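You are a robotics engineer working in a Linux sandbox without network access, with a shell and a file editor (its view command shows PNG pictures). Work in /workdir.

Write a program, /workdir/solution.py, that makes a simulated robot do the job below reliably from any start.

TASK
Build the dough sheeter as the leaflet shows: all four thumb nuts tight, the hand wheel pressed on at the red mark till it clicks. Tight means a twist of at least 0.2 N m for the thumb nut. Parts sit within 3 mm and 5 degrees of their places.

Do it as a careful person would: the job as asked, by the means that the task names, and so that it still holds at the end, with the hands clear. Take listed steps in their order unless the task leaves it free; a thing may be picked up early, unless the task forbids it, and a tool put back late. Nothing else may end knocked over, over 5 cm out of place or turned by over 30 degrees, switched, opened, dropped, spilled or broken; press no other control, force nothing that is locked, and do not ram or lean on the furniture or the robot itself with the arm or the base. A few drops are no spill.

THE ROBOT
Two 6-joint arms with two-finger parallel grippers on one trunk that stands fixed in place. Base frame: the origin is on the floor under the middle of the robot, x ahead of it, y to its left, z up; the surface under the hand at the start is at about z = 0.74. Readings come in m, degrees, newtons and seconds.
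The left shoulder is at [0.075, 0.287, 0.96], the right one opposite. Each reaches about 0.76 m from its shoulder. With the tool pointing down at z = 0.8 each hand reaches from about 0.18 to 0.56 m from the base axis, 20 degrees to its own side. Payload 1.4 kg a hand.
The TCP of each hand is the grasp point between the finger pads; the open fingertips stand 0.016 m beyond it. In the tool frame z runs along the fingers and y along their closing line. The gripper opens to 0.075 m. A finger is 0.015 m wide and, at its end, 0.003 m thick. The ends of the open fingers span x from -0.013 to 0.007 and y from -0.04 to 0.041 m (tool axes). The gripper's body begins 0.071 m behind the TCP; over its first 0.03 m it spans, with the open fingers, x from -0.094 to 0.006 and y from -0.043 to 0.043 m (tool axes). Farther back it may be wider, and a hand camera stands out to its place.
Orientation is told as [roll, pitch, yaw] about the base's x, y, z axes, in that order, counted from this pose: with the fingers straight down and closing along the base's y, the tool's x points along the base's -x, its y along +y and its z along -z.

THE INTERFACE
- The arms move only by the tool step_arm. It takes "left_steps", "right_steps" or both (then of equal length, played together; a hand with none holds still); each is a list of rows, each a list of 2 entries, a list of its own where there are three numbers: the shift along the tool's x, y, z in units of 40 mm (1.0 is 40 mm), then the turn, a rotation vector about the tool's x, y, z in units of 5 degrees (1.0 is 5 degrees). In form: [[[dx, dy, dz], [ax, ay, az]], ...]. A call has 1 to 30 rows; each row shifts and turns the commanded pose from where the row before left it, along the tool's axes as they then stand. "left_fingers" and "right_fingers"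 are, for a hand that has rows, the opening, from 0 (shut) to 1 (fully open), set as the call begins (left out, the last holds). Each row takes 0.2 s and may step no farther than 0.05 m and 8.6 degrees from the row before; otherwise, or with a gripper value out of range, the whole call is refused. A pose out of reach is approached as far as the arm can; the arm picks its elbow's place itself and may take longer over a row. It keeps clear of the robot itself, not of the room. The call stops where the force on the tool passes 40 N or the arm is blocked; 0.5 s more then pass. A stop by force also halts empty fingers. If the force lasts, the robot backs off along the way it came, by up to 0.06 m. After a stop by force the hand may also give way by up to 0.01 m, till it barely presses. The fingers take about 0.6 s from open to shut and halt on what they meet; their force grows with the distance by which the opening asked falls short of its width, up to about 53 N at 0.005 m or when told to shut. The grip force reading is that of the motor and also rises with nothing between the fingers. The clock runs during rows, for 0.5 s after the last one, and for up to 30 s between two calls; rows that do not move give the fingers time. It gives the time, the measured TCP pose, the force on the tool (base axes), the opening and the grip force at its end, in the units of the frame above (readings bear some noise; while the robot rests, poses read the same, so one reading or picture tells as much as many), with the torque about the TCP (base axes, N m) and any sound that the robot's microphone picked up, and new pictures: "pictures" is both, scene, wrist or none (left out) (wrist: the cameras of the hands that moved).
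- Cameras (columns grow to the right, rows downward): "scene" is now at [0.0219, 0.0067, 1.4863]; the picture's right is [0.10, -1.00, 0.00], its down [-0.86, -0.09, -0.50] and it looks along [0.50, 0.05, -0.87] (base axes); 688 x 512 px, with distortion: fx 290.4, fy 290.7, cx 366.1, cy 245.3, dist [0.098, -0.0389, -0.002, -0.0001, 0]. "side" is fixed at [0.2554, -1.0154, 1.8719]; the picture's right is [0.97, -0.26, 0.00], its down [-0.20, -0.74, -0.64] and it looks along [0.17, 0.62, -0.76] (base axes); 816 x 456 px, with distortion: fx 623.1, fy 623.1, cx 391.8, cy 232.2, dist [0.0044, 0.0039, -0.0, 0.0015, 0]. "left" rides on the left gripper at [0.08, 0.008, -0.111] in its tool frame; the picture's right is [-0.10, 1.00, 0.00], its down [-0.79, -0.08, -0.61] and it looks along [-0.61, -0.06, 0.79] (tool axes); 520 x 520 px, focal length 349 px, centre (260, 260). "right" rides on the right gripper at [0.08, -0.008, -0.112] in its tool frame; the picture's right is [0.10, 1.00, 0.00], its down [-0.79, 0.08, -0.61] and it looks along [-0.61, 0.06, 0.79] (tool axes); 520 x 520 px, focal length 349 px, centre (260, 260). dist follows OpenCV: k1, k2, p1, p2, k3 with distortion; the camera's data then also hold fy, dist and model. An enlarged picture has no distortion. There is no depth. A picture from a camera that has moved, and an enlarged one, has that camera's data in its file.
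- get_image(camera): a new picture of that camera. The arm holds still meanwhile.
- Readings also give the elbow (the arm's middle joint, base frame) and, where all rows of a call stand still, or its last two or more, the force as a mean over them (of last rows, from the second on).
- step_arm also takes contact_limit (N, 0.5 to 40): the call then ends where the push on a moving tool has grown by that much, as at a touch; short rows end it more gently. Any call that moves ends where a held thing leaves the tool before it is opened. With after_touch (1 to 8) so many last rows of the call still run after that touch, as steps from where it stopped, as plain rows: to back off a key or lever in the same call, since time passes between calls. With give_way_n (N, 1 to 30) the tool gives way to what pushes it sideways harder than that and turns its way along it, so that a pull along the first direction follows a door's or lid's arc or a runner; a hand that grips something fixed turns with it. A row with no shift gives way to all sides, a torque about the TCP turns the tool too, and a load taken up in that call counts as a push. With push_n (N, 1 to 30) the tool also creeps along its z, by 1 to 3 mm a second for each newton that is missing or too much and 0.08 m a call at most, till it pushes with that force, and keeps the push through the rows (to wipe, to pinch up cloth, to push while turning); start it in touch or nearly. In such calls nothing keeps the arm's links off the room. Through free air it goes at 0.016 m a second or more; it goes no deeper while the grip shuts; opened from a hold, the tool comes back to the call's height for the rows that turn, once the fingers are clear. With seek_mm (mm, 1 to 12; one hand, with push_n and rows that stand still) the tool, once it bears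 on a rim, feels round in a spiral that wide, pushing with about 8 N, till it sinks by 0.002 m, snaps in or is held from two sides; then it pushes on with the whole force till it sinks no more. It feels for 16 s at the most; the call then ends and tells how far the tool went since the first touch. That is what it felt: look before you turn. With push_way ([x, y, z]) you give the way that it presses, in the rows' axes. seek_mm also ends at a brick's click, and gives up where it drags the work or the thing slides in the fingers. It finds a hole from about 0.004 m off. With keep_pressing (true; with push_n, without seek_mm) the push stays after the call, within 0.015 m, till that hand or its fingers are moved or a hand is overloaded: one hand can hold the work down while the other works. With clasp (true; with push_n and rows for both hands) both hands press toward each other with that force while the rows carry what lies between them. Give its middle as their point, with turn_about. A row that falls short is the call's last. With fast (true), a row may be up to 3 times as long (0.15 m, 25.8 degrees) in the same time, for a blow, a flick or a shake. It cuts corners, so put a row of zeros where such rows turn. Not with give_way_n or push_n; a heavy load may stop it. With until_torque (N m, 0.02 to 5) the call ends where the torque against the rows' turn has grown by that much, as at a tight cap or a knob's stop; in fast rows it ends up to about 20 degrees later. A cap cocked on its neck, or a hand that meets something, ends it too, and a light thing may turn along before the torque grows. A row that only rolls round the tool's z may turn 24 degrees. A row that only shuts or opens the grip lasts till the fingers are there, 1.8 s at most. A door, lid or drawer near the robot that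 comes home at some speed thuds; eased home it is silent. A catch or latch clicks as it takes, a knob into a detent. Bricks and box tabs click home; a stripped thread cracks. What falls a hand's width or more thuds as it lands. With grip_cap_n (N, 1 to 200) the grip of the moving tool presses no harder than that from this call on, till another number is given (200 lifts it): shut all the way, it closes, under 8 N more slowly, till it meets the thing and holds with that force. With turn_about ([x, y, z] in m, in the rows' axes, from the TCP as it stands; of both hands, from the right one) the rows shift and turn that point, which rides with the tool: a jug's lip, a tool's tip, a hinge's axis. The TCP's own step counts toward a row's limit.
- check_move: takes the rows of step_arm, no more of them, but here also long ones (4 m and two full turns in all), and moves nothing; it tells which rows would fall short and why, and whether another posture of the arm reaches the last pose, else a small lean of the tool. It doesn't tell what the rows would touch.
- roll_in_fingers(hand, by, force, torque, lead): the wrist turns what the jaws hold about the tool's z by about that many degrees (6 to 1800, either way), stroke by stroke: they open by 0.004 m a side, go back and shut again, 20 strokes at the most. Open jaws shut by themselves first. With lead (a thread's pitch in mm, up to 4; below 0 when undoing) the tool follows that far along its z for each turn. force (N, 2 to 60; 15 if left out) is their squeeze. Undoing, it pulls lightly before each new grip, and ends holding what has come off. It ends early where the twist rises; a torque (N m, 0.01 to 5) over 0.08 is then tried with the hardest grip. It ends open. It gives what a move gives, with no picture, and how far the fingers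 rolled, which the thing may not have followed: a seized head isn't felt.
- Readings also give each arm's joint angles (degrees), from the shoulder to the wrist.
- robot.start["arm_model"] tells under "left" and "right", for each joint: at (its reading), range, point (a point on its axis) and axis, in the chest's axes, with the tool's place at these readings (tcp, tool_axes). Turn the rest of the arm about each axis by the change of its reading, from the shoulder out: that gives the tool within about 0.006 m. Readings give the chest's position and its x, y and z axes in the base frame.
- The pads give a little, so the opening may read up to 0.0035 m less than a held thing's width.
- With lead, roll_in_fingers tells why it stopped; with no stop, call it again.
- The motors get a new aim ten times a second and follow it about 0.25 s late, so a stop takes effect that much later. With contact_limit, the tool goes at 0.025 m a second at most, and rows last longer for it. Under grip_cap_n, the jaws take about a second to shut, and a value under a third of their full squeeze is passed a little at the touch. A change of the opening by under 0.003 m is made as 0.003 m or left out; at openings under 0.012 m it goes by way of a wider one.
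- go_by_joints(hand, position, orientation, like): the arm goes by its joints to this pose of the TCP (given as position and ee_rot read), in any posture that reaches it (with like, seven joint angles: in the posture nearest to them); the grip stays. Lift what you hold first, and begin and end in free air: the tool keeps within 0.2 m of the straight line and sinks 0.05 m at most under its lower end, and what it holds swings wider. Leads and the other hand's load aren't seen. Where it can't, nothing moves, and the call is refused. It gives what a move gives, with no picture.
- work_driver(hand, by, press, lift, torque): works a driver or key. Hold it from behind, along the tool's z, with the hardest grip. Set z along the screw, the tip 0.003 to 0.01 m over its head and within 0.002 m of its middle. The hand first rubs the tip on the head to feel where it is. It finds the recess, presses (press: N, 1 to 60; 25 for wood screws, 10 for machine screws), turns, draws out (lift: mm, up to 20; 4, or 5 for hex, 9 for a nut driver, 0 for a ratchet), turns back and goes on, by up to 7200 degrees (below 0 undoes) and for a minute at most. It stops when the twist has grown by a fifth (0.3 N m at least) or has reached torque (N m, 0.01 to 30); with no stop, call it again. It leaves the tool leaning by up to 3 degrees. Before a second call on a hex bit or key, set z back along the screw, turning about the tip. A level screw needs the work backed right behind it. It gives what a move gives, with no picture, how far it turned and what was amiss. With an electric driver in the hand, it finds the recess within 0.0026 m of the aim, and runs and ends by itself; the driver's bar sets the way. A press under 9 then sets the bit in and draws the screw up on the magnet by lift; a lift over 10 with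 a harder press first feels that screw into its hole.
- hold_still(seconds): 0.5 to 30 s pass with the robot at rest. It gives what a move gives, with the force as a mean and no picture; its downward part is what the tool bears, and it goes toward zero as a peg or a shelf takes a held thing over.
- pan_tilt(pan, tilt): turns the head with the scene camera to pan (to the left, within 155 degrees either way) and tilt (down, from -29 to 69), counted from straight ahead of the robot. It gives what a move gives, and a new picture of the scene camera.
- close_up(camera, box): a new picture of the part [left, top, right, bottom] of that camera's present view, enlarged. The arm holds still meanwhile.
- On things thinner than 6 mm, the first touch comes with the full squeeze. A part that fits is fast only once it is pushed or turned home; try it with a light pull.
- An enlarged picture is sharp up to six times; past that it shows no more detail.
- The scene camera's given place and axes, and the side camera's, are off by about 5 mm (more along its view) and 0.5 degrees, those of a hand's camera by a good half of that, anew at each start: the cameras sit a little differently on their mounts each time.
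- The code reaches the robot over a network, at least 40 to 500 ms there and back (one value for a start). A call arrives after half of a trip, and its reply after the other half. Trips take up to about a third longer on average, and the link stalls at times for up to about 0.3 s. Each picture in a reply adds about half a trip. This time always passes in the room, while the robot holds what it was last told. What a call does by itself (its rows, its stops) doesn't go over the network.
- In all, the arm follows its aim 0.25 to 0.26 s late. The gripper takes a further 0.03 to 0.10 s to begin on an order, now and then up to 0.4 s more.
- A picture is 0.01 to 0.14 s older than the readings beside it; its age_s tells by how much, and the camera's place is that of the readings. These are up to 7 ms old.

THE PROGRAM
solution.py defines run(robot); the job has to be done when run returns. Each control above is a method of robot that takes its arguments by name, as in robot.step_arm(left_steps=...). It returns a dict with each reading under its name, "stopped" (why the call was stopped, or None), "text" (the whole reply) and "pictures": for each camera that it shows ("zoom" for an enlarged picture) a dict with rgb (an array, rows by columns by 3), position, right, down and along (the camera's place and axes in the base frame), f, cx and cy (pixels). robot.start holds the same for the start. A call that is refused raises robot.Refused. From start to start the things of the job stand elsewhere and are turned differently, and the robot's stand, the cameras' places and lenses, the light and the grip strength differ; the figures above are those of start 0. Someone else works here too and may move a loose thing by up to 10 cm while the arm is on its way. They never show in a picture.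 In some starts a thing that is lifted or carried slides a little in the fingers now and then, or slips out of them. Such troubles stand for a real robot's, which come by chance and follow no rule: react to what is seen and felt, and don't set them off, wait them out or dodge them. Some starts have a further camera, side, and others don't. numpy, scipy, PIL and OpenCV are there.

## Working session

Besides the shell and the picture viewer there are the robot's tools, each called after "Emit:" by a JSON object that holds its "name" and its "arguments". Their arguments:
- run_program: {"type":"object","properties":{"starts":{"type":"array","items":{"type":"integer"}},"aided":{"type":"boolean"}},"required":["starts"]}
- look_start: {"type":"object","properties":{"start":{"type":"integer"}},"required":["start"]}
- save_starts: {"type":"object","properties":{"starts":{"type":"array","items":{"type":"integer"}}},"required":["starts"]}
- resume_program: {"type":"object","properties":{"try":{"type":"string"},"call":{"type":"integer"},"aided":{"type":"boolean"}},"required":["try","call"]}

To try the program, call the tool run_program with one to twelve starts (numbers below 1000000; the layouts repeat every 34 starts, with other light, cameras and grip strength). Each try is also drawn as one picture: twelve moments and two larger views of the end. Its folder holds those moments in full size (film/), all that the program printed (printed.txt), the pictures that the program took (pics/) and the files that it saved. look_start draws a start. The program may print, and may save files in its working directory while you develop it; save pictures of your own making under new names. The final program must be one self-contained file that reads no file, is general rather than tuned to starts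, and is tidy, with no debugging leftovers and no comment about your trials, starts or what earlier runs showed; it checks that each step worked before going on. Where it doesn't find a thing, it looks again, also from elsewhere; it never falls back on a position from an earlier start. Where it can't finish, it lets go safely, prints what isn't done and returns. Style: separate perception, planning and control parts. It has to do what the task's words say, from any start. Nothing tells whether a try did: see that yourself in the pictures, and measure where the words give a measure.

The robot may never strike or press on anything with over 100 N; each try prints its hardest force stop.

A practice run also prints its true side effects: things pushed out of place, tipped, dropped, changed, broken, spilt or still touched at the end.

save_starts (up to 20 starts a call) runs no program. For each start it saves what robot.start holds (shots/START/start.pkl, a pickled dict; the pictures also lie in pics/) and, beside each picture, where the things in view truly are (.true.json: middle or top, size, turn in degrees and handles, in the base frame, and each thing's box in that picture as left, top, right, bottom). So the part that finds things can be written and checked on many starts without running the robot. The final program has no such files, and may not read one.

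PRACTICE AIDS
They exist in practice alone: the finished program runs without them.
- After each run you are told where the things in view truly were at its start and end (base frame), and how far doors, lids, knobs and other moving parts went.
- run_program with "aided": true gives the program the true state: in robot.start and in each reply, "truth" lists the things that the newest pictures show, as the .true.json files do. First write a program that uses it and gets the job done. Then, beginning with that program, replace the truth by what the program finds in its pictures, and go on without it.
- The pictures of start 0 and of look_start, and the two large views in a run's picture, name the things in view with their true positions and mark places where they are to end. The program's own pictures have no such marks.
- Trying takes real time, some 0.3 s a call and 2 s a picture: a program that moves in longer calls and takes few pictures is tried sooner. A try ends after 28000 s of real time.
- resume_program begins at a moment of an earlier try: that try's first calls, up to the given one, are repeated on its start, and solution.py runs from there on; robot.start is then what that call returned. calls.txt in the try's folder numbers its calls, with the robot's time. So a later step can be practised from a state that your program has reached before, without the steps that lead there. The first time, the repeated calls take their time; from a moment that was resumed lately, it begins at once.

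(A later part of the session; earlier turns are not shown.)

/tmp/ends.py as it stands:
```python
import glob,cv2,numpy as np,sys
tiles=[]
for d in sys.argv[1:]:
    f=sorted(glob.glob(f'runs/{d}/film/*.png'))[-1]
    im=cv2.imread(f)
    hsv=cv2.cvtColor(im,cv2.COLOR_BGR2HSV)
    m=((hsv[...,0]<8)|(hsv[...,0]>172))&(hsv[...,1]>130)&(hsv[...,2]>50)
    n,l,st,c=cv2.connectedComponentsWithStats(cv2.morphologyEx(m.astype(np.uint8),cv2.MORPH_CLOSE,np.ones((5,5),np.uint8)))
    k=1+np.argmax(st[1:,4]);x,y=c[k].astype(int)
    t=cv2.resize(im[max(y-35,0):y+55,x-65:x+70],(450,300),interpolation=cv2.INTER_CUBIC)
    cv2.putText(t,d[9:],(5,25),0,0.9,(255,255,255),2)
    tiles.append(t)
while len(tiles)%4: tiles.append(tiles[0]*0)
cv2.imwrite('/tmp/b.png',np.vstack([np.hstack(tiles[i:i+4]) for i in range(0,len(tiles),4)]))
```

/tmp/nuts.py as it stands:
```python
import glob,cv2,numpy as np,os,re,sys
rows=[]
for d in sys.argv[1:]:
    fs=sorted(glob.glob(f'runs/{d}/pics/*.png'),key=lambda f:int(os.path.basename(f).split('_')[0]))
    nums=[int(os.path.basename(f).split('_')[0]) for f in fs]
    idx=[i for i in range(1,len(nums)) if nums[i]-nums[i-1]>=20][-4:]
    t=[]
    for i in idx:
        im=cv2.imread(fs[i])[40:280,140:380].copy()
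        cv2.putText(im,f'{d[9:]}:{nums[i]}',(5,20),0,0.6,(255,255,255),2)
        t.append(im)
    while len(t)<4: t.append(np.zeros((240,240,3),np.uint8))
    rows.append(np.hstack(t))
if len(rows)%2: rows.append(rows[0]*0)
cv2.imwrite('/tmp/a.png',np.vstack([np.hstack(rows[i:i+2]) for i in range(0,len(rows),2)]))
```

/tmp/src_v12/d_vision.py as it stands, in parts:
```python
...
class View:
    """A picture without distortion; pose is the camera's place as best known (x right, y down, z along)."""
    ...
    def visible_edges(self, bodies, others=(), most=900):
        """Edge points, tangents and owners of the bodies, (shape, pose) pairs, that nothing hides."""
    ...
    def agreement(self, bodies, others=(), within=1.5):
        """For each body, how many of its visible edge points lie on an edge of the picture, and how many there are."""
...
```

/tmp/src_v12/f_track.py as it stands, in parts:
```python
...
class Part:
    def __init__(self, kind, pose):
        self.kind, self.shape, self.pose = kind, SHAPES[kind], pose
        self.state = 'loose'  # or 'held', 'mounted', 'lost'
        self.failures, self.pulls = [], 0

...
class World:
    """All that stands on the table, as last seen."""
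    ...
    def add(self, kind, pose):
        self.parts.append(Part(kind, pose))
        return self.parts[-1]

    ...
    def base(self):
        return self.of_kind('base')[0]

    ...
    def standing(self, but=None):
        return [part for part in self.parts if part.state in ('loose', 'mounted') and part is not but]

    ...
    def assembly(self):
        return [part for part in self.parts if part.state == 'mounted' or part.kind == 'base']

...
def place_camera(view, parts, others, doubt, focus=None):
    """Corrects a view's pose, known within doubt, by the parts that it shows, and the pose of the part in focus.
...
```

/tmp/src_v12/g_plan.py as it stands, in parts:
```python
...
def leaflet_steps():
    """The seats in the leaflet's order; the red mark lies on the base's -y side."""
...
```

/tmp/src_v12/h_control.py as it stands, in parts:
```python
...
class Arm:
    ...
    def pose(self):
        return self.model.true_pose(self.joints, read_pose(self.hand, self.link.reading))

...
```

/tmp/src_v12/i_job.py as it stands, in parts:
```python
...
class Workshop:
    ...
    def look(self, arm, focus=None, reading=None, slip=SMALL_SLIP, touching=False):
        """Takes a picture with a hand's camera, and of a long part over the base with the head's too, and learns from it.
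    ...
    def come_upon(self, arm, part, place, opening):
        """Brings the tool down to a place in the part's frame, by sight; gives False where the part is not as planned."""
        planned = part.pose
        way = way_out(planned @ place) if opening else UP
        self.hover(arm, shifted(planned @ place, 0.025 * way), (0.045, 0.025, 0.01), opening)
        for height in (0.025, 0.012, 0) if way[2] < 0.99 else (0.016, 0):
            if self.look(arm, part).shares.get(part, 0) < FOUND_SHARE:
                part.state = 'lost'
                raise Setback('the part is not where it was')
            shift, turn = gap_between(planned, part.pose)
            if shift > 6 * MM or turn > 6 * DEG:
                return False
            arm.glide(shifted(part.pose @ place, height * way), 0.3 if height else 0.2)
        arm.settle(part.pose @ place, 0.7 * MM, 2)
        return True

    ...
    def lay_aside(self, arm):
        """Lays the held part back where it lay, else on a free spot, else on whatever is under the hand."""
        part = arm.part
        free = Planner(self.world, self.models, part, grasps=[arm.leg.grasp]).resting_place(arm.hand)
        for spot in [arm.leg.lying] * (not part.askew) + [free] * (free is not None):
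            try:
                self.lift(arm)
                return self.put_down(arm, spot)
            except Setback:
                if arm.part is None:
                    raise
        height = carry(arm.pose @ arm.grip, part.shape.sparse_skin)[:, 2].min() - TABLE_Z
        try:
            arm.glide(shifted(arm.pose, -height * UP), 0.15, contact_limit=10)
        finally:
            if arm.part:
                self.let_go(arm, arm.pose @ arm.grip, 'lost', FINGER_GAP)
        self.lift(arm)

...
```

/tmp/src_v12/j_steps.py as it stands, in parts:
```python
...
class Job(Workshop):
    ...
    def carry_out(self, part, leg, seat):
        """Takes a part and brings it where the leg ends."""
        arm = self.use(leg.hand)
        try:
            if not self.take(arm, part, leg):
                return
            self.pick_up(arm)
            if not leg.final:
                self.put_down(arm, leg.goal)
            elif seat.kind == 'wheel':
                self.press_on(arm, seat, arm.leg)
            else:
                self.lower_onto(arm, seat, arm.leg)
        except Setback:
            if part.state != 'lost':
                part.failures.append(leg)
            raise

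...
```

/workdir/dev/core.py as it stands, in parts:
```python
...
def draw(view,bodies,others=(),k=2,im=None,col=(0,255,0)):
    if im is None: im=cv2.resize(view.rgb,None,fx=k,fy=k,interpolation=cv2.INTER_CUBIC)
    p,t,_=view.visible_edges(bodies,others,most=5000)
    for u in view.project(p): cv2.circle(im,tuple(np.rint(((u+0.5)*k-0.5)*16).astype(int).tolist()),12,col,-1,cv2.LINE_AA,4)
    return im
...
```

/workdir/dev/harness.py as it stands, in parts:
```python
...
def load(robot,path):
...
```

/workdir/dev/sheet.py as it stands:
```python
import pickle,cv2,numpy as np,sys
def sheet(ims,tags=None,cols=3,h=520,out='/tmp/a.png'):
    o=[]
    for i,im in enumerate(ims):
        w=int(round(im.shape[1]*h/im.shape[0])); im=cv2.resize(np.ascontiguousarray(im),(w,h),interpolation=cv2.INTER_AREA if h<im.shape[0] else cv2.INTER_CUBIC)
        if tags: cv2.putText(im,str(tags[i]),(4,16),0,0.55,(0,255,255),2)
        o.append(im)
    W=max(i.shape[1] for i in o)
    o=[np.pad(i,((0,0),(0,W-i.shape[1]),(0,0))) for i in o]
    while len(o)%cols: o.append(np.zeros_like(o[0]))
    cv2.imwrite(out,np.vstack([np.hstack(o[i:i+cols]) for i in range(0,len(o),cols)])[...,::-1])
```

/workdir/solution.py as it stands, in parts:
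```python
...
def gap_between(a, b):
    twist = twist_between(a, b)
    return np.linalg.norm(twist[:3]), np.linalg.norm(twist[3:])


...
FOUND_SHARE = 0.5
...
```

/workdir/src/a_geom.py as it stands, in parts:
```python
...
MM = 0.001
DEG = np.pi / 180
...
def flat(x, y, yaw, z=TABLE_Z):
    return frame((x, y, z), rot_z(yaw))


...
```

```bash
cd /workdir/dev; export OMP_NUM_THREADS=1 PYTHONPATH=.:$PYTHONPATH; cat > hid.py <<'E'
from core import *
d='/workdir/runs/045_start33/pics/'
W=World(None); base=W.add('base',flat(0.45,0.12,0)); st=leaflet_steps()
for k in range(4):
    p=W.add(st[k].kind,base.pose@st[k].poses[len(st[k].poses)//2 if st[k].kind=='plain' else 0]); p.state='mounted'
loose=W.add('board',flat(0.594,0.119,-92*DEG))
tiles=[]
for n in ['202','204','221','223','239','241','327','329']:
    j=json.load(open(d+n+'_left.json')); j['rgb']=cv2.imread(d+n+'_left.png')[...,::-1].copy()
    v=View(j); v.blind[255:]=True
    doubt=np.diag(np.r_[[6*MM]*3,[2.5*DEG]*3]**2)
    place_camera(v,W.standing(),(),doubt); place_camera(v,W.standing(),(),doubt/20)
    hits,counts=v.agreement([p.body for p in W.parts],())
    c2=np.bincount(v.visible_edges([p.body for p in W.parts],(),1500)[2],minlength=len(W.parts))
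    print(n,hits,counts,c2)
    im=draw(v,[p.body for p in W.assembly()],[loose.body],k=1); tiles.append(draw(v,[loose.body],[p.body for p in W.assembly()],k=1,im=im,col=(0,0,255))[:300])
cv2.imwrite('/tmp/a.png',np.vstack([np.hstack(tiles[:4]),np.hstack(tiles[4:])])[...,::-1])
E
python3 hid.py
```

```text
202 [46.      0.      5.      0.     93.6395 79.4738] [ 46   0   9   0 126  83] [ 46   0   9   0 126  98]
204 [35.     0.    22.221  0.    62.964  0.   ] [ 39   0  43   0 134   0] [ 39   0  43   0 136   0]
221 [51.      0.     10.      0.     94.1538 77.5012] [ 52   0  15   0 130  82] [ 52   0  16   0 130  93]
223 [41.  0. 17.  0. 72.  3.] [ 44   0  36   0 130   3] [ 44   0  37   0 130   5]
239 [ 42.6892   0.       1.       0.     100.7547  81.5943] [ 43   0   8   0 126  86] [ 43   0   9   0 126  99]
241 [35.     0.    21.751  0.    59.     0.   ] [ 39   0  39   0 128   2] [ 39   0  40   0 134   2]
327 [52.      0.     11.7944  0.     92.9671 77.4146] [ 53   0  17   0 132  82] [ 53   0  18   0 132  94]
329 [44.821   0.     16.6126  0.     75.     16.    ] [ 46   0  32   0 131  17] [ 46   0  33   0 131  25]
```

View /tmp/a.png

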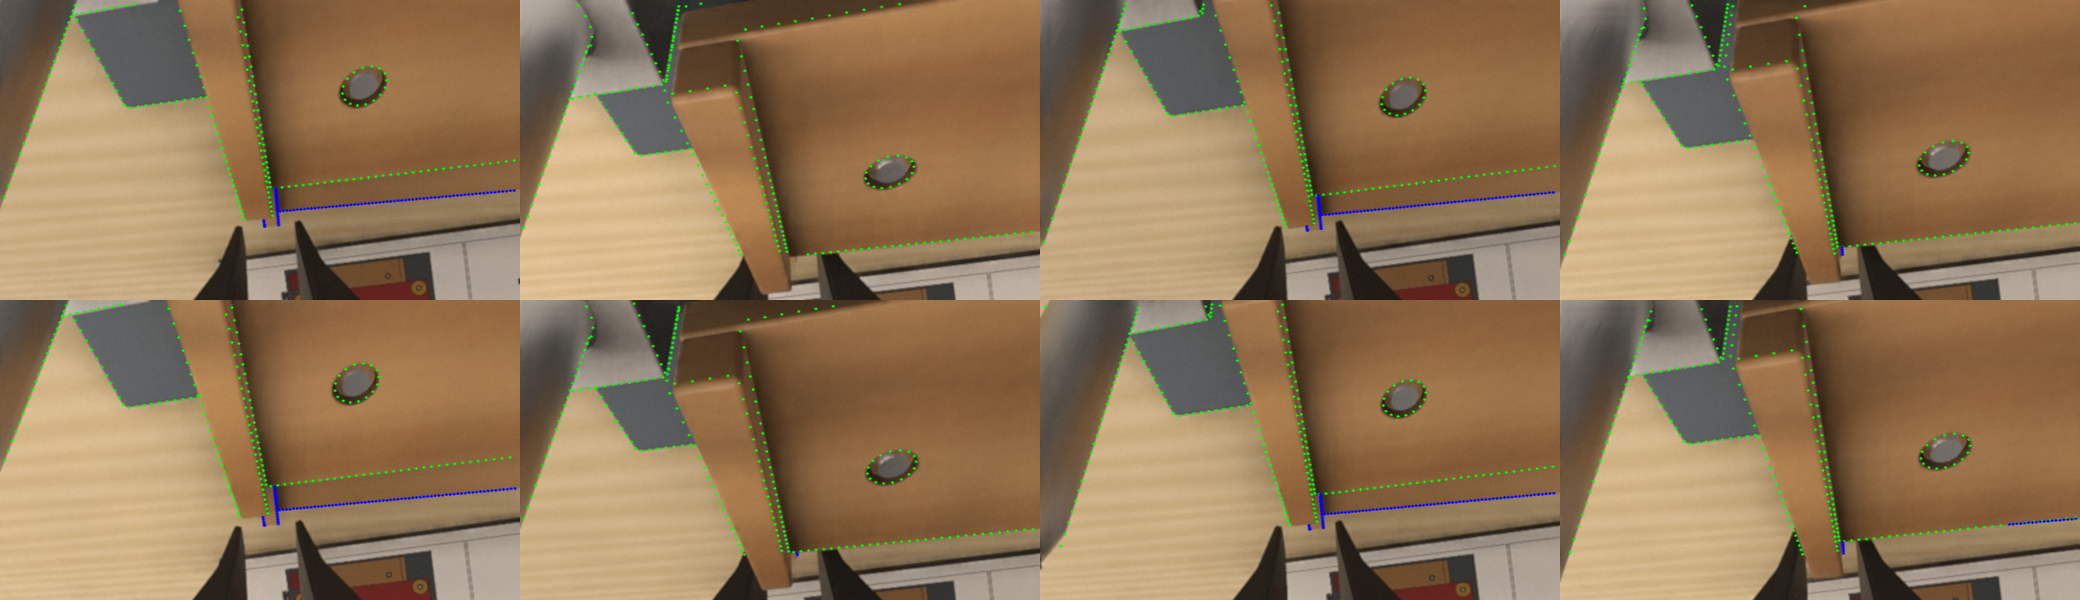

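```bash
cd /workdir; python3 - <<'E'
def sub(p,a,b):
    s=open(p).read(); assert s.count(a)==1,(p,a,s.count(a)); open(p,'w').write(s.replace(a,b))
sub('src/i_job.py','''        """Brings the tool down to a place in the part's frame, by sight; gives False where the part is not as planned."""
''','''        """Brings the tool down to a place in the part's frame, by sight; gives False where the part is not as planned.

        The part has to be seen from the first height; lower down, other things may hide it.
        """
''')
sub('src/i_job.py','''        for height in (0.025, 0.012, 0) if way[2] < 0.99 else (0.016, 0):
            if self.look(arm, part).shares.get(part, 0) < FOUND_SHARE:
''','''        for lower, height in enumerate((0.025, 0.012, 0) if way[2] < 0.99 else (0.016, 0)):
            if self.look(arm, part).shares.get(part, FOUND_SHARE if lower else 0) < FOUND_SHARE:
''')
sub('src/j_steps.py','''        except Setback:
            if part.state != 'lost':
                part.failures.append(leg)
            raise
''','''        except Setback:
            again = any(gap_between(lying, leg.lying)[0] < 5 * MM for lying in part.losses)
            if part.state == 'lost' and not again:
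                part.losses.append(leg.lying)
            else:
                part.failures.append(leg)
            raise
''')
sub('src/j_steps.py','''        """Takes a part and brings it where the leg ends."""
''','''        """Takes a part and brings it where the leg ends; losing it once from a place is not held against the grasp."""
''')
sub('src/f_track.py',"self.failures, self.pulls = [], 0","self.failures, self.losses, self.pulls = [], [], 0")
E
python3 dev/build.py; python3 -m py_compile solution.py; cp solution.py /tmp/final_v13.py; diff /tmp/final_v12.py /tmp/final_v13.py
```

```text
1225c1225
<         self.failures, self.pulls = [], 0
---
>         self.failures, self.losses, self.pulls = [], [], 0
2410c2410,2413
<         """Brings the tool down to a place in the part's frame, by sight; gives False where the part is not as planned."""
---
>         """Brings the tool down to a place in the part's frame, by sight; gives False where the part is not as planned.
> 
>         The part has to be seen from the first height; lower down, other things may hide it.
>         """
2414,2415c2417,2418
<         for height in (0.025, 0.012, 0) if way[2] < 0.99 else (0.016, 0):
<             if self.look(arm, part).shares.get(part, 0) < FOUND_SHARE:
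---
>         for lower, height in enumerate((0.025, 0.012, 0) if way[2] < 0.99 else (0.016, 0)):
>             if self.look(arm, part).shares.get(part, FOUND_SHARE if lower else 0) < FOUND_SHARE:
2760c2763
<         """Takes a part and brings it where the leg ends."""
---
>         """Takes a part and brings it where the leg ends; losing it once from a place is not held against the grasp."""
2773c2776,2779
<             if part.state != 'lost':
---
>             again = any(gap_between(lying, leg.lying)[0] < 5 * MM for lying in part.losses)
>             if part.state == 'lost' and not again:
>                 part.losses.append(leg.lying)
>             else:
```

Emit:
{"name": "run_program", "arguments": {"starts": [67,58,10200,11222,12244,13265,14287,15308,16330,17351,18373,19394]}}

```text
start 67: the program ran to its end; ended at 1391 s after 828 calls; force stops 0; side effects: none; picture: runs/046_start67/film.png
truly, at the start (base frame, m): sheeter base middle [0.45, 0.12, 0.804], turned -90.0 degrees; bearing block middle [0.427, -0.23, 0.758], turned -180.0 degrees; bearing block middle [0.326, -0.129, 0.758], turned -65.0 degrees; bearing block middle [0.338, -0.06, 0.758], turned 82.0 degrees; bearing block middle [0.316, -0.315, 0.758], turned -83.0 degrees; gap spacer middle [0.336, -0.385, 0.744], turned -56.0 degrees; clamp bar middle [0.428, -0.088, 0.748], turned -173.0 degrees; dough board middle [0.594, 0.119, 0.749], turned -92.0 degrees; gap spacer middle [0.314, -0.226, 0.744], turned 116.0 degrees; clamp bar middle [0.482, -0.367, 0.748], turned -121.0 degrees; dough board middle [0.583, -0.069, 0.749], turned -171.0 degrees; plain roller middle [0.414, 0.422, 0.766], turned -86.0 degrees; drive roller middle [0.434, 0.345, 0.766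], turned -86.0 degrees; roller guard middle [0.501, 0.591, 0.754], turned -42.0 degrees; thumb nut middle [0.305, 0.235, 0.747], turned -175.0 degrees; thumb nut middle [0.303, 0.18, 0.747], turned 42.0 degrees
truly, at the end (base frame, m): sheeter base middle [0.45, 0.12, 0.804], turned -90.0 degrees; bearing block middle [0.449, 0.226, 0.814], turned -90.0 degrees; bearing block middle [0.449, 0.226, 0.77], turned -90.0 degrees; bearing block middle [0.449, 0.015, 0.77], turned 90.0 degrees; bearing block middle [0.449, 0.015, 0.814], turned -90.0 degrees; gap spacer middle [0.449, 0.015, 0.792], turned -90.0 degrees; clamp bar middle [0.45, 0.225, 0.84], turned -90.0 degrees; dough board middle [0.394, 0.12, 0.801], turned -90.0 degrees; gap spacer middle [0.45, 0.225, 0.792], turned -90.0 degrees; clamp bar middle [0.45, 0.015, 0.84], turned -90.0 degrees; dough board middle [0.506, 0.12, 0.801], turned -90.0 degrees; plain roller middle [0.45, 0.121, 0.78], turned 180.0 degrees; drive roller middle [0.45, 0.106, 0.824], turned -180.0 degrees; roller guard middle [0.449, 0.121, 0.862], turned -90.0 degrees; thumb nut middle [0.478, 0.015, 0.859], turned 30.0 degrees; thumb nut middle [0.422, 0.225, 0.859], turned 144.0 degrees
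gap spacer away from the red mark: the part slipped out of the fingers
The sheeter is built.

start 58: the program ran to its end; ended at 1961 s after 943 calls; force stops 0; side effects: none; picture: runs/046_start58/film.png
truly, at the start (base frame, m): sheeter base middle [0.51, 0.074, 0.804], turned -90.0 degrees; bearing block middle [0.42, -0.147, 0.758], turned 159.0 degrees; bearing block middle [0.379, -0.245, 0.758], turned -74.0 degrees; bearing block middle [0.578, -0.185, 0.758], turned 80.0 degrees; bearing block middle [0.501, -0.271, 0.758], turned -97.0 degrees; gap spacer middle [0.507, -0.402, 0.744], turned 153.0 degrees; clamp bar middle [0.394, -0.335, 0.748], turned -66.0 degrees; dough board middle [0.661, 0.098, 0.749], turned -94.0 degrees; gap spacer middle [0.749, -0.164, 0.744], turned 15.0 degrees; clamp bar middle [0.373, -0.447, 0.748], turned 54.0 degrees; dough board middle [0.564, -0.108, 0.749], turned 5.0 degrees; plain roller middle [0.441, 0.334, 0.766], turned -92.0 degrees; drive roller middle [0.453, 0.255, 0.766], turned -92.0 degrees; roller guard middle [0.518, 0.53, 0.754], turned -20.0 degrees; thumb nut middle [0.383, 0.185, 0.747], turned 131.0 degrees; thumb nut middle [0.326, 0.032, 0.747], turned -136.0 degrees
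truly, at the end (base frame, m): sheeter base middle [0.51, 0.074, 0.804], turned -90.0 degrees; bearing block middle [0.51, 0.179, 0.77], turned 90.0 degrees; bearing block middle [0.511, -0.032, 0.814], turned -90.0 degrees; bearing block middle [0.51, 0.179, 0.814], turned -90.0 degrees; bearing block middle [0.51, -0.032, 0.77], turned -90.0 degrees; gap spacer middle [0.509, 0.179, 0.792], turned 90.0 degrees; clamp bar middle [0.51, 0.179, 0.84], turned -90.0 degrees; dough board middle [0.454, 0.073, 0.801], turned 90.0 degrees; gap spacer middle [0.511, -0.031, 0.792], turned 90.0 degrees; clamp bar middle [0.51, -0.031, 0.84], turned 90.0 degrees; dough board middle [0.566, 0.074, 0.801], turned -90.0 degrees; plain roller middle [0.51, 0.075, 0.78], turned -180.0 degrees; drive roller middle [0.51, 0.061, 0.824], turned -180.0 degrees; roller guard middle [0.51, 0.073, 0.862], turned -90.0 degrees; thumb nut middle [0.482, 0.179, 0.859], turned 99.0 degrees; thumb nut middle [0.539, -0.031, 0.859], turned 140.0 degrees
The sheeter is built.

start 10200: the program ran to its end; ended at 1471 s after 867 calls; force stops 0; side effects: none; picture: runs/046_start10200/film.png
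truly, at the start (base frame, m): sheeter base middle [0.45, 0.02, 0.804], turned -90.0 degrees; bearing block middle [0.327, -0.244, 0.758], turned -8.0 degrees; bearing block middle [0.329, -0.348, 0.758], turned 65.0 degrees; bearing block middle [0.512, -0.445, 0.758], turned -31.0 degrees; bearing block middle [0.478, -0.251, 0.758], turned 11.0 degrees; gap spacer middle [0.717, -0.374, 0.744], turned -79.0 degrees; clamp bar middle [0.329, -0.482, 0.748], turned -32.0 degrees; dough board middle [0.606, 0.082, 0.749], turned 86.0 degrees; gap spacer middle [0.431, -0.144, 0.744], turned 94.0 degrees; clamp bar middle [0.444, -0.384, 0.748], turned -174.0 degrees; dough board middle [0.629, -0.11, 0.749], turned -90.0 degrees; plain roller middle [0.416, 0.286, 0.766], turned -90.0 degrees; drive roller middle [0.431, 0.209, 0.766], turned -90.0 degrees; roller guard middle [0.407, 0.492, 0.754], turned -143.0 degrees; thumb nut middle [0.304, 0.126, 0.747], turned -1.0 degrees; thumb nut middle [0.303, 0.017, 0.747], turned 62.0 degrees
truly, at the end (base frame, m): sheeter base middle [0.45, 0.02, 0.804], turned -90.0 degrees; bearing block middle [0.449, 0.126, 0.77], turned -90.0 degrees; bearing block middle [0.45, -0.085, 0.77], turned 90.0 degrees; bearing block middle [0.45, 0.126, 0.814], turned -90.0 degrees; bearing block middle [0.45, -0.085, 0.814], turned -90.0 degrees; gap spacer middle [0.45, -0.084, 0.792], turned -90.0 degrees; clamp bar middle [0.45, -0.085, 0.84], turned -89.0 degrees; dough board middle [0.394, 0.021, 0.801], turned -90.0 degrees; gap spacer middle [0.45, 0.125, 0.792], turned 90.0 degrees; clamp bar middle [0.45, 0.125, 0.84], turned -90.0 degrees; dough board middle [0.506, 0.02, 0.801], turned -90.0 degrees; plain roller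 middle [0.449, 0.021, 0.78], turned -180.0 degrees; drive roller middle [0.449, 0.007, 0.824], turned -180.0 degrees; roller guard middle [0.449, 0.021, 0.862], turned 90.0 degrees; thumb nut middle [0.478, -0.085, 0.859], turned -126.0 degrees; thumb nut middle [0.478, 0.125, 0.859], turned 122.0 degrees
thumb nut 3: the part is not where it was
The sheeter is built.

start 11222: the program ran to its end; ended at 1463 s after 863 calls; force stops 0; side effects: none; picture: runs/046_start11222/film.png
truly, at the start (base frame, m): sheeter base middle [0.45, 0.22, 0.804], turned -90.0 degrees; bearing block middle [0.51, -0.25, 0.758], turned -121.0 degrees; bearing block middle [0.312, 0.003, 0.758], turned 152.0 degrees; bearing block middle [0.428, -0.325, 0.758], turned -170.0 degrees; bearing block middle [0.3, -0.097, 0.758], turned -28.0 degrees; gap spacer middle [0.731, -0.036, 0.744], turned -169.0 degrees; clamp bar middle [0.411, 0.05, 0.748], turned -97.0 degrees; dough board middle [0.61, 0.23, 0.749], turned 82.0 degrees; gap spacer middle [0.433, -0.052, 0.744], turned -30.0 degrees; clamp bar middle [0.387, -0.161, 0.748], turned -2.0 degrees; dough board middle [0.57, 0.02, 0.749], turned -173.0 degrees; plain roller middle [0.452, 0.493, 0.766], turned -88.0 degrees; drive roller middle [0.47, 0.415, 0.766], turned -88.0 degrees; roller guard middle [0.506, 0.622, 0.754], turned -178.0 degrees; thumb nut middle [0.308, 0.354, 0.747], turned 72.0 degrees; thumb nut middle [0.292, 0.278, 0.747], turned -129.0 degrees
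truly, at the end (base frame, m): sheeter base middle [0.45, 0.22, 0.804], turned -90.0 degrees; bearing block middle [0.45, 0.326, 0.814], turned 90.0 degrees; bearing block middle [0.45, 0.326, 0.77], turned -90.0 degrees; bearing block middle [0.45, 0.115, 0.814], turned -90.0 degrees; bearing block middle [0.45, 0.115, 0.77], turned 90.0 degrees; gap spacer middle [0.45, 0.115, 0.792], turned 91.0 degrees; clamp bar middle [0.45, 0.115, 0.84], turned -90.0 degrees; dough board middle [0.394, 0.22, 0.801], turned 90.0 degrees; gap spacer middle [0.45, 0.325, 0.792], turned -90.0 degrees; clamp bar middle [0.45, 0.325, 0.84], turned 90.0 degrees; dough board middle [0.506, 0.221, 0.801], turned 90.0 degrees; plain roller middle [0.451, 0.221, 0.78], turned -180.0 degrees; drive roller middle [0.45, 0.207, 0.824], turned -180.0 degrees; roller guard middle [0.451, 0.22, 0.862], turned 90.0 degrees; thumb nut middle [0.422, 0.115, 0.859], turned 0.0 degrees; thumb nut middle [0.478, 0.325, 0.859], turned 126.0 degrees
gap spacer at the red mark: a pose is out of reach
The sheeter is built.

start 12244: the program ran to its end; ended at 1853 s after 914 calls; force stops 0; side effects: none; picture: runs/046_start12244/film.png
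truly, at the start (base frame, m): sheeter base middle [0.45, 0.17, 0.804], turned -90.0 degrees; bearing block middle [0.369, -0.042, 0.758], turned -171.0 degrees; bearing block middle [0.34, -0.152, 0.758], turned -67.0 degrees; bearing block middle [0.295, -0.004, 0.758], turned -83.0 degrees; bearing block middle [0.358, -0.282, 0.758], turned -139.0 degrees; gap spacer middle [0.428, -0.031, 0.744], turned -18.0 degrees; clamp bar middle [0.504, -0.034, 0.748], turned -147.0 degrees; dough board middle [0.593, 0.224, 0.749], turned -94.0 degrees; gap spacer middle [0.666, -0.096, 0.744], turned 97.0 degrees; clamp bar middle [0.556, -0.326, 0.748], turned -27.0 degrees; dough board middle [0.6, 0.025, 0.749], turned -90.0 degrees; plain roller middle [0.467, 0.441, 0.766], turned -88.0 degrees; drive roller middle [0.484, 0.364, 0.766], turned -88.0 degrees; roller guard middle [0.526, 0.599, 0.754], turned -42.0 degrees; thumb nut middle [0.288, 0.341, 0.747], turned 16.0 degrees; thumb nut middle [0.311, 0.235, 0.747], turned -70.0 degrees
truly, at the end (base frame, m): sheeter base middle [0.45, 0.17, 0.804], turned -90.0 degrees; bearing block middle [0.451, 0.276, 0.77], turned -90.0 degrees; bearing block middle [0.45, 0.276, 0.814], turned -90.0 degrees; bearing block middle [0.45, 0.065, 0.77], turned -90.0 degrees; bearing block middle [0.45, 0.065, 0.814], turned -90.0 degrees; gap spacer middle [0.45, 0.275, 0.792], turned -90.0 degrees; clamp bar middle [0.449, 0.065, 0.84], turned -90.0 degrees; dough board middle [0.505, 0.171, 0.801], turned -90.0 degrees; gap spacer middle [0.45, 0.065, 0.792], turned 90.0 degrees; clamp bar middle [0.45, 0.275, 0.84], turned 90.0 degrees; dough board middle [0.394, 0.17, 0.801], turned -90.0 degrees; plain roller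 middle [0.451, 0.17, 0.78], turned 0.0 degrees; drive roller middle [0.449, 0.157, 0.824], turned -180.0 degrees; roller guard middle [0.449, 0.171, 0.862], turned -90.0 degrees; thumb nut middle [0.422, 0.065, 0.859], turned -131.0 degrees; thumb nut middle [0.478, 0.065, 0.859], turned -30.0 degrees
gap spacer at the red mark: the part slipped out of the fingers
upper bearing block away from the red mark: the part is not where it was
The sheeter is built.

start 13265: the program ran to its end; ended at 1976 s after 960 calls; force stops 0; side effects: none; picture: runs/046_start13265/film.png
truly, at the start (base frame, m): sheeter base middle [0.512, 0.187, 0.804], turned -91.0 degrees; bearing block middle [0.351, -0.066, 0.758], turned -13.0 degrees; bearing block middle [0.385, -0.302, 0.758], turned -124.0 degrees; bearing block middle [0.391, -0.186, 0.758], turned -101.0 degrees; bearing block middle [0.375, -0.235, 0.758], turned -88.0 degrees; gap spacer middle [0.518, -0.179, 0.744], turned -135.0 degrees; clamp bar middle [0.485, -0.086, 0.748], turned 81.0 degrees; dough board middle [0.65, 0.235, 0.749], turned -90.0 degrees; gap spacer middle [0.758, -0.133, 0.744], turned 9.0 degrees; clamp bar middle [0.498, -0.014, 0.748], turned -78.0 degrees; dough board middle [0.656, 0.03, 0.749], turned -85.0 degrees; plain roller middle [0.508, 0.456, 0.766], turned -91.0 degrees; drive roller middle [0.522, 0.378, 0.766], turned -91.0 degrees; roller guard middle [0.536, 0.634, 0.754], turned 15.0 degrees; thumb nut middle [0.36, 0.273, 0.747], turned -5.0 degrees; thumb nut middle [0.379, 0.218, 0.747], turned 22.0 degrees
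truly, at the end (base frame, m): sheeter base middle [0.512, 0.187, 0.804], turned -91.0 degrees; bearing block middle [0.515, 0.293, 0.77], turned 89.0 degrees; bearing block middle [0.51, 0.082, 0.814], turned -91.0 degrees; bearing block middle [0.511, 0.082, 0.77], turned -91.0 degrees; bearing block middle [0.515, 0.293, 0.814], turned 89.0 degrees; gap spacer middle [0.514, 0.293, 0.792], turned 89.0 degrees; clamp bar middle [0.514, 0.293, 0.84], turned 89.0 degrees; dough board middle [0.569, 0.187, 0.801], turned -91.0 degrees; gap spacer middle [0.511, 0.082, 0.792], turned -91.0 degrees; clamp bar middle [0.51, 0.082, 0.84], turned -91.0 degrees; dough board middle [0.457, 0.188, 0.801], turned -91.0 degrees; plain roller middle [0.513, 0.188, 0.78], turned 179.0 degrees; drive roller middle [0.513, 0.175, 0.824], turned 179.0 degrees; roller guard middle [0.513, 0.188, 0.862], turned -91.0 degrees; thumb nut middle [0.538, 0.082, 0.859], turned -48.0 degrees; thumb nut middle [0.486, 0.293, 0.859], turned -150.0 degrees
clamp bar away from the red mark: the part is not seen in its seat
The sheeter is built.

start 14287: the program ran to its end; ended at 1299 s after 831 calls; force stops 0; side effects: none; picture: runs/046_start14287/film.png
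truly, at the start (base frame, m): sheeter base middle [0.407, 0.132, 0.804], turned -88.0 degrees; bearing block middle [0.3, -0.051, 0.758], turned 122.0 degrees; bearing block middle [0.415, -0.079, 0.758], turned 48.0 degrees; bearing block middle [0.523, -0.144, 0.758], turned 93.0 degrees; bearing block middle [0.28, -0.31, 0.758], turned 55.0 degrees; gap spacer middle [0.381, -0.327, 0.744], turned 97.0 degrees; clamp bar middle [0.277, -0.178, 0.748], turned -112.0 degrees; dough board middle [0.579, 0.178, 0.749], turned -73.0 degrees; gap spacer middle [0.636, -0.045, 0.744], turned 173.0 degrees; clamp bar middle [0.419, -0.221, 0.748], turned -109.0 degrees; dough board middle [0.566, -0.018, 0.749], turned -96.0 degrees; plain roller middle [0.456, 0.412, 0.766], turned -100.0 degrees; drive roller middle [0.457, 0.333, 0.766], turned -100.0 degrees; roller guard middle [0.435, 0.59, 0.754], turned -11.0 degrees; thumb nut middle [0.238, 0.26, 0.747], turned -161.0 degrees; thumb nut middle [0.261, 0.177, 0.747], turned -123.0 degrees
truly, at the end (base frame, m): sheeter base middle [0.407, 0.132, 0.804], turned -88.0 degrees; bearing block middle [0.404, 0.237, 0.77], turned 92.0 degrees; bearing block middle [0.411, 0.027, 0.77], turned 92.0 degrees; bearing block middle [0.404, 0.237, 0.814], turned -88.0 degrees; bearing block middle [0.41, 0.027, 0.814], turned 92.0 degrees; gap spacer middle [0.404, 0.237, 0.792], turned 92.0 degrees; clamp bar middle [0.411, 0.027, 0.84], turned -88.0 degrees; dough board middle [0.463, 0.134, 0.801], turned -88.0 degrees; gap spacer middle [0.41, 0.027, 0.792], turned 92.0 degrees; clamp bar middle [0.404, 0.237, 0.84], turned -88.0 degrees; dough board middle [0.352, 0.13, 0.801], turned -88.0 degrees; plain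 roller middle [0.408, 0.132, 0.78], turned -178.0 degrees; drive roller middle [0.408, 0.119, 0.824], turned -178.0 degrees; roller guard middle [0.406, 0.131, 0.862], turned -88.0 degrees; thumb nut middle [0.382, 0.026, 0.859], turned 156.0 degrees; thumb nut middle [0.432, 0.238, 0.859], turned -64.0 degrees
The sheeter is built.

start 15308: the program ran to its end; ended at 1467 s after 841 calls; force stops 0; side effects: none; picture: runs/046_start15308/film.png
truly, at the start (base frame, m): sheeter base middle [0.438, 0.039, 0.804], turned -92.0 degrees; bearing block middle [0.322, -0.238, 0.758], turned -88.0 degrees; bearing block middle [0.555, -0.489, 0.758], turned -67.0 degrees; bearing block middle [0.436, -0.349, 0.758], turned 99.0 degrees; bearing block middle [0.314, -0.345, 0.758], turned 49.0 degrees; gap spacer middle [0.452, -0.16, 0.744], turned 126.0 degrees; clamp bar middle [0.554, -0.308, 0.748], turned -131.0 degrees; dough board middle [0.627, 0.072, 0.749], turned -94.0 degrees; gap spacer middle [0.446, -0.255, 0.744], turned 45.0 degrees; clamp bar middle [0.336, -0.524, 0.748], turned 61.0 degrees; dough board middle [0.644, -0.125, 0.749], turned -92.0 degrees; plain roller middle [0.462, 0.303, 0.766], turned -97.0 degrees; drive roller middle [0.467, 0.224, 0.766], turned -97.0 degrees; roller guard middle [0.448, 0.429, 0.754], turned -14.0 degrees; thumb nut middle [0.306, 0.114, 0.747], turned 130.0 degrees; thumb nut middle [0.295, 0.065, 0.747], turned -92.0 degrees
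truly, at the end (base frame, m): sheeter base middle [0.438, 0.039, 0.804], turned -92.0 degrees; bearing block middle [0.443, 0.144, 0.77], turned -92.0 degrees; bearing block middle [0.442, 0.144, 0.814], turned -92.0 degrees; bearing block middle [0.434, -0.066, 0.814], turned 88.0 degrees; bearing block middle [0.435, -0.066, 0.77], turned 88.0 degrees; gap spacer middle [0.442, 0.144, 0.792], turned 88.0 degrees; clamp bar middle [0.442, 0.144, 0.84], turned -92.0 degrees; dough board middle [0.382, 0.041, 0.801], turned 88.0 degrees; gap spacer middle [0.434, -0.066, 0.792], turned 88.0 degrees; clamp bar middle [0.434, -0.066, 0.84], turned 88.0 degrees; dough board middle [0.493, 0.037, 0.801], turned -92.0 degrees; plain roller middle [0.439, 0.039, 0.78], turned 178.0 degrees; drive roller middle [0.437, 0.026, 0.824], turned 178.0 degrees; roller guard middle [0.437, 0.038, 0.862], turned -92.0 degrees; thumb nut middle [0.414, 0.145, 0.859], turned -163.0 degrees; thumb nut middle [0.47, 0.143, 0.859], turned 58.0 degrees
The sheeter is built.

start 16330: the program ran to its end; ended at 1704 s after 1035 calls; force stops 0; side effects: none; picture: runs/046_start16330/film.png
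truly, at the start (base frame, m): sheeter base middle [0.554, 0.162, 0.804], turned -90.0 degrees; bearing block middle [0.484, -0.255, 0.758], turned 178.0 degrees; bearing block middle [0.56, -0.008, 0.758], turned 82.0 degrees; bearing block middle [0.612, -0.286, 0.758], turned 46.0 degrees; bearing block middle [0.536, -0.245, 0.758], turned 7.0 degrees; gap spacer middle [0.423, -0.015, 0.744], turned -81.0 degrees; clamp bar middle [0.489, -0.09, 0.748], turned 93.0 degrees; dough board middle [0.692, 0.218, 0.749], turned -91.0 degrees; gap spacer middle [0.449, -0.158, 0.744], turned -43.0 degrees; clamp bar middle [0.396, -0.283, 0.748], turned 73.0 degrees; dough board middle [0.694, 0.011, 0.749], turned -90.0 degrees; plain roller middle [0.494, 0.441, 0.766], turned -92.0 degrees; drive roller middle [0.506, 0.363, 0.766], turned -92.0 degrees; roller guard middle [0.531, 0.591, 0.754], turned 144.0 degrees; thumb nut middle [0.405, 0.278, 0.747], turned -13.0 degrees; thumb nut middle [0.4, 0.224, 0.747], turned -106.0 degrees
truly, at the end (base frame, m): sheeter base middle [0.554, 0.162, 0.804], turned -90.0 degrees; bearing block middle [0.555, 0.057, 0.77], turned 90.0 degrees; bearing block middle [0.555, 0.268, 0.77], turned 90.0 degrees; bearing block middle [0.555, 0.057, 0.814], turned 90.0 degrees; bearing block middle [0.555, 0.268, 0.814], turned 90.0 degrees; gap spacer middle [0.554, 0.267, 0.792], turned -90.0 degrees; clamp bar middle [0.555, 0.267, 0.84], turned 90.0 degrees; dough board middle [0.611, 0.163, 0.801], turned -90.0 degrees; gap spacer middle [0.554, 0.057, 0.792], turned -90.0 degrees; clamp bar middle [0.554, 0.057, 0.84], turned 90.0 degrees; dough board middle [0.499, 0.163, 0.801], turned -90.0 degrees; plain roller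 middle [0.554, 0.161, 0.78], turned 0.0 degrees; drive roller middle [0.555, 0.15, 0.824], turned 180.0 degrees; roller guard middle [0.555, 0.163, 0.862], turned 90.0 degrees; thumb nut middle [0.582, 0.267, 0.859], turned -107.0 degrees; thumb nut middle [0.526, 0.267, 0.859], turned 81.0 degrees
gap spacer at the red mark: the part slipped out of the fingers
thumb nut 2: the part slipped out of the fingers
thumb nut 4: the part slipped out of the fingers
The sheeter is built.

start 17351: the program ran to its end; ended at 1316 s after 789 calls; force stops 0; side effects: none; picture: runs/046_start17351/film.png
truly, at the start (base frame, m): sheeter base middle [0.398, 0.169, 0.804], turned -94.0 degrees; bearing block middle [0.357, -0.041, 0.758], turned -142.0 degrees; bearing block middle [0.273, -0.241, 0.758], turned -122.0 degrees; bearing block middle [0.333, -0.136, 0.758], turned -79.0 degrees; bearing block middle [0.275, -0.335, 0.758], turned 142.0 degrees; gap spacer middle [0.382, -0.228, 0.744], turned 96.0 degrees; clamp bar middle [0.528, -0.347, 0.748], turned 144.0 degrees; dough board middle [0.55, 0.235, 0.749], turned -90.0 degrees; gap spacer middle [0.434, -0.112, 0.744], turned -92.0 degrees; clamp bar middle [0.396, -0.338, 0.748], turned -21.0 degrees; dough board middle [0.55, 0.025, 0.749], turned -90.0 degrees; plain roller middle [0.383, 0.447, 0.766], turned -85.0 degrees; drive roller middle [0.404, 0.371, 0.766], turned -85.0 degrees; roller guard middle [0.451, 0.597, 0.754], turned -150.0 degrees; thumb nut middle [0.229, 0.336, 0.747], turned 165.0 degrees; thumb nut middle [0.265, 0.2, 0.747], turned -74.0 degrees
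truly, at the end (base frame, m): sheeter base middle [0.398, 0.169, 0.804], turned -94.0 degrees; bearing block middle [0.405, 0.274, 0.77], turned -94.0 degrees; bearing block middle [0.389, 0.064, 0.814], turned -94.0 degrees; bearing block middle [0.389, 0.064, 0.77], turned -94.0 degrees; bearing block middle [0.405, 0.274, 0.814], turned 85.0 degrees; gap spacer middle [0.389, 0.064, 0.792], turned 86.0 degrees; clamp bar middle [0.389, 0.065, 0.84], turned 86.0 degrees; dough board middle [0.453, 0.165, 0.801], turned -94.0 degrees; gap spacer middle [0.406, 0.274, 0.792], turned -94.0 degrees; clamp bar middle [0.406, 0.274, 0.84], turned -95.0 degrees; dough board middle [0.342, 0.173, 0.801], turned -94.0 degrees; plain roller middle [0.397, 0.17, 0.78], turned 176.0 degrees; drive roller middle [0.396, 0.157, 0.824], turned 175.0 degrees; roller guard middle [0.397, 0.169, 0.862], turned 86.0 degrees; thumb nut middle [0.434, 0.272, 0.859], turned 165.0 degrees; thumb nut middle [0.418, 0.062, 0.859], turned 169.0 degrees
The sheeter is built.

start 18373: the program ran to its end; ended at 2315 s after 1302 calls; force stops 0; side effects: none; picture: runs/046_start18373/film.png
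truly, at the start (base frame, m): sheeter base middle [0.446, 0.174, 0.804], turned -90.0 degrees; bearing block middle [0.353, -0.053, 0.758], turned -16.0 degrees; bearing block middle [0.413, -0.204, 0.758], turned 0.0 degrees; bearing block middle [0.512, -0.222, 0.758], turned -54.0 degrees; bearing block middle [0.532, -0.349, 0.758], turned -26.0 degrees; gap spacer middle [0.44, -0.042, 0.744], turned 165.0 degrees; clamp bar middle [0.464, -0.122, 0.748], turned -85.0 degrees; dough board middle [0.599, 0.224, 0.749], turned -92.0 degrees; gap spacer middle [0.568, -0.129, 0.744], turned 24.0 degrees; clamp bar middle [0.378, -0.33, 0.748], turned -62.0 degrees; dough board middle [0.597, 0.026, 0.749], turned -91.0 degrees; plain roller middle [0.446, 0.446, 0.766], turned -94.0 degrees; drive roller middle [0.456, 0.367, 0.766], turned -94.0 degrees; roller guard middle [0.432, 0.628, 0.754], turned -119.0 degrees; thumb nut middle [0.308, 0.283, 0.747], turned 20.0 degrees; thumb nut middle [0.309, 0.226, 0.747], turned -59.0 degrees
truly, at the end (base frame, m): sheeter base middle [0.446, 0.174, 0.804], turned -90.0 degrees; bearing block middle [0.447, 0.28, 0.77], turned 90.0 degrees; bearing block middle [0.446, 0.07, 0.77], turned -90.0 degrees; bearing block middle [0.446, 0.28, 0.814], turned 90.0 degrees; bearing block middle [0.445, 0.069, 0.814], turned -90.0 degrees; gap spacer middle [0.447, 0.28, 0.792], turned -90.0 degrees; clamp bar middle [0.446, 0.279, 0.84], turned -91.0 degrees; dough board middle [0.502, 0.173, 0.801], turned -90.0 degrees; gap spacer middle [0.445, 0.069, 0.792], turned 90.0 degrees; clamp bar middle [0.446, 0.069, 0.84], turned -90.0 degrees; dough board middle [0.39, 0.174, 0.801], turned -90.0 degrees; plain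 roller middle [0.447, 0.176, 0.78], turned 180.0 degrees; drive roller middle [0.446, 0.161, 0.824], turned -180.0 degrees; roller guard middle [0.445, 0.173, 0.862], turned 89.0 degrees; thumb nut middle [0.474, 0.069, 0.859], turned -46.0 degrees; thumb nut middle [0.419, 0.279, 0.859], turned 27.0 degrees
gap spacer away from the red mark: the part is not seen in its seat
gap spacer away from the red mark: the part is not seen in its seat
gap spacer away from the red mark: the part is not seen in its seat
gap spacer away from the red mark: the part is not seen in its seat
gap spacer away from the red mark: the part is not seen in its seat
gap spacer away from the red mark: the part is not seen in its seat
upper bearing block away from the red mark: the part slipped out of the fingers
upper bearing block away from the red mark: the part does not sit right in the hand
upper bearing block away from the red mark: the part slipped out of the fingers
upper bearing block away from the red mark: the part is not seen in its seat
clamp bar at the red mark: the part slipped out of the fingers
thumb nut 2: the part is not seen in its seat
thumb nut 4: stopped in row 9 (left hand): the held thing left the tool; the commanded pose is now the measured one
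The sheeter is built.

start 19394: the program ran to its end; ended at 1534 s after 929 calls; force stops 0; side effects: none; picture: runs/046_start19394/film.png
truly, at the start (base frame, m): sheeter base middle [0.49, 0.212, 0.804], turned -89.0 degrees; bearing block middle [0.345, -0.074, 0.758], turned 73.0 degrees; bearing block middle [0.52, -0.252, 0.758], turned -98.0 degrees; bearing block middle [0.507, -0.16, 0.758], turned 54.0 degrees; bearing block middle [0.42, -0.182, 0.758], turned -166.0 degrees; gap spacer middle [0.457, -0.075, 0.744], turned 53.0 degrees; clamp bar middle [0.461, 0.005, 0.748], turned 107.0 degrees; dough board middle [0.655, 0.272, 0.749], turned -88.0 degrees; gap spacer middle [0.359, 0.011, 0.744], turned 75.0 degrees; clamp bar middle [0.633, -0.087, 0.748], turned 77.0 degrees; dough board middle [0.646, 0.069, 0.749], turned -93.0 degrees; plain roller middle [0.531, 0.492, 0.766], turned -88.0 degrees; drive roller middle [0.548, 0.414, 0.766], turned -88.0 degrees; roller guard middle [0.49, 0.681, 0.754], turned 105.0 degrees; thumb nut middle [0.359, 0.374, 0.747], turned -42.0 degrees; thumb nut middle [0.32, 0.25, 0.747], turned -136.0 degrees
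truly, at the end (base frame, m): sheeter base middle [0.49, 0.212, 0.804], turned -89.0 degrees; bearing block middle [0.488, 0.318, 0.77], turned 91.0 degrees; bearing block middle [0.492, 0.107, 0.814], turned -89.0 degrees; bearing block middle [0.492, 0.107, 0.77], turned 91.0 degrees; bearing block middle [0.488, 0.318, 0.814], turned -89.0 degrees; gap spacer middle [0.492, 0.108, 0.792], turned 91.0 degrees; clamp bar middle [0.488, 0.317, 0.84], turned 91.0 degrees; dough board middle [0.546, 0.214, 0.801], turned 91.0 degrees; gap spacer middle [0.488, 0.318, 0.792], turned 91.0 degrees; clamp bar middle [0.492, 0.107, 0.84], turned 91.0 degrees; dough board middle [0.434, 0.211, 0.801], turned -89.0 degrees; plain roller middle [0.49, 0.213, 0.78], turned -179.0 degrees; drive roller middle [0.49, 0.2, 0.824], turned -179.0 degrees; roller guard middle [0.491, 0.213, 0.862], turned -89.0 degrees; thumb nut middle [0.52, 0.108, 0.859], turned -93.0 degrees; thumb nut middle [0.464, 0.107, 0.859], turned -163.0 degrees
lower bearing block at the red mark: the part is not where it was
The sheeter is built.
```

```bash
cd /workdir; R=$(cd runs; ls -d 046_*); python3 /tmp/ends.py $R; python3 /tmp/nuts.py $R; cp /tmp/a.png /tmp/c.png; python3 - <<'E'
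import glob,os
for d in ['046_start18373','046_start13265']:
    fs=sorted((os.path.basename(f)[:-4] for f in glob.glob(f'runs/{d}/pics/*.png')),key=lambda f:int(f.split('_')[0]))
    out=[i for i in range(len(fs)-7) if all(f.endswith('zoom') for f in fs[i:i+8]) and not (i and fs[i-1].endswith('zoom') and int(fs[i].split('_')[0])-int(fs[i-1].split('_')[0])==1)]
    print(d,[(fs[i-1],fs[i]) for i in out])
E
```

```text
046_start18373 [('004_scene', '005_zoom'), ('328_left', '332_zoom'), ('355_left', '358_zoom'), ('381_left', '384_zoom'), ('408_left', '411_zoom'), ('435_left', '439_zoom'), ('463_left', '466_zoom'), ('539_left', '543_zoom'), ('609_left', '614_zoom'), ('639_right', '646_zoom'), ('715_left', '718_zoom'), ('865_right', '869_zoom'), ('1048_left', '1051_zoom'), ('1233_left', '1261_zoom')]
046_start13265 [('004_scene', '005_zoom'), ('337_right', '340_zoom'), ('579_left', '582_zoom')]
```

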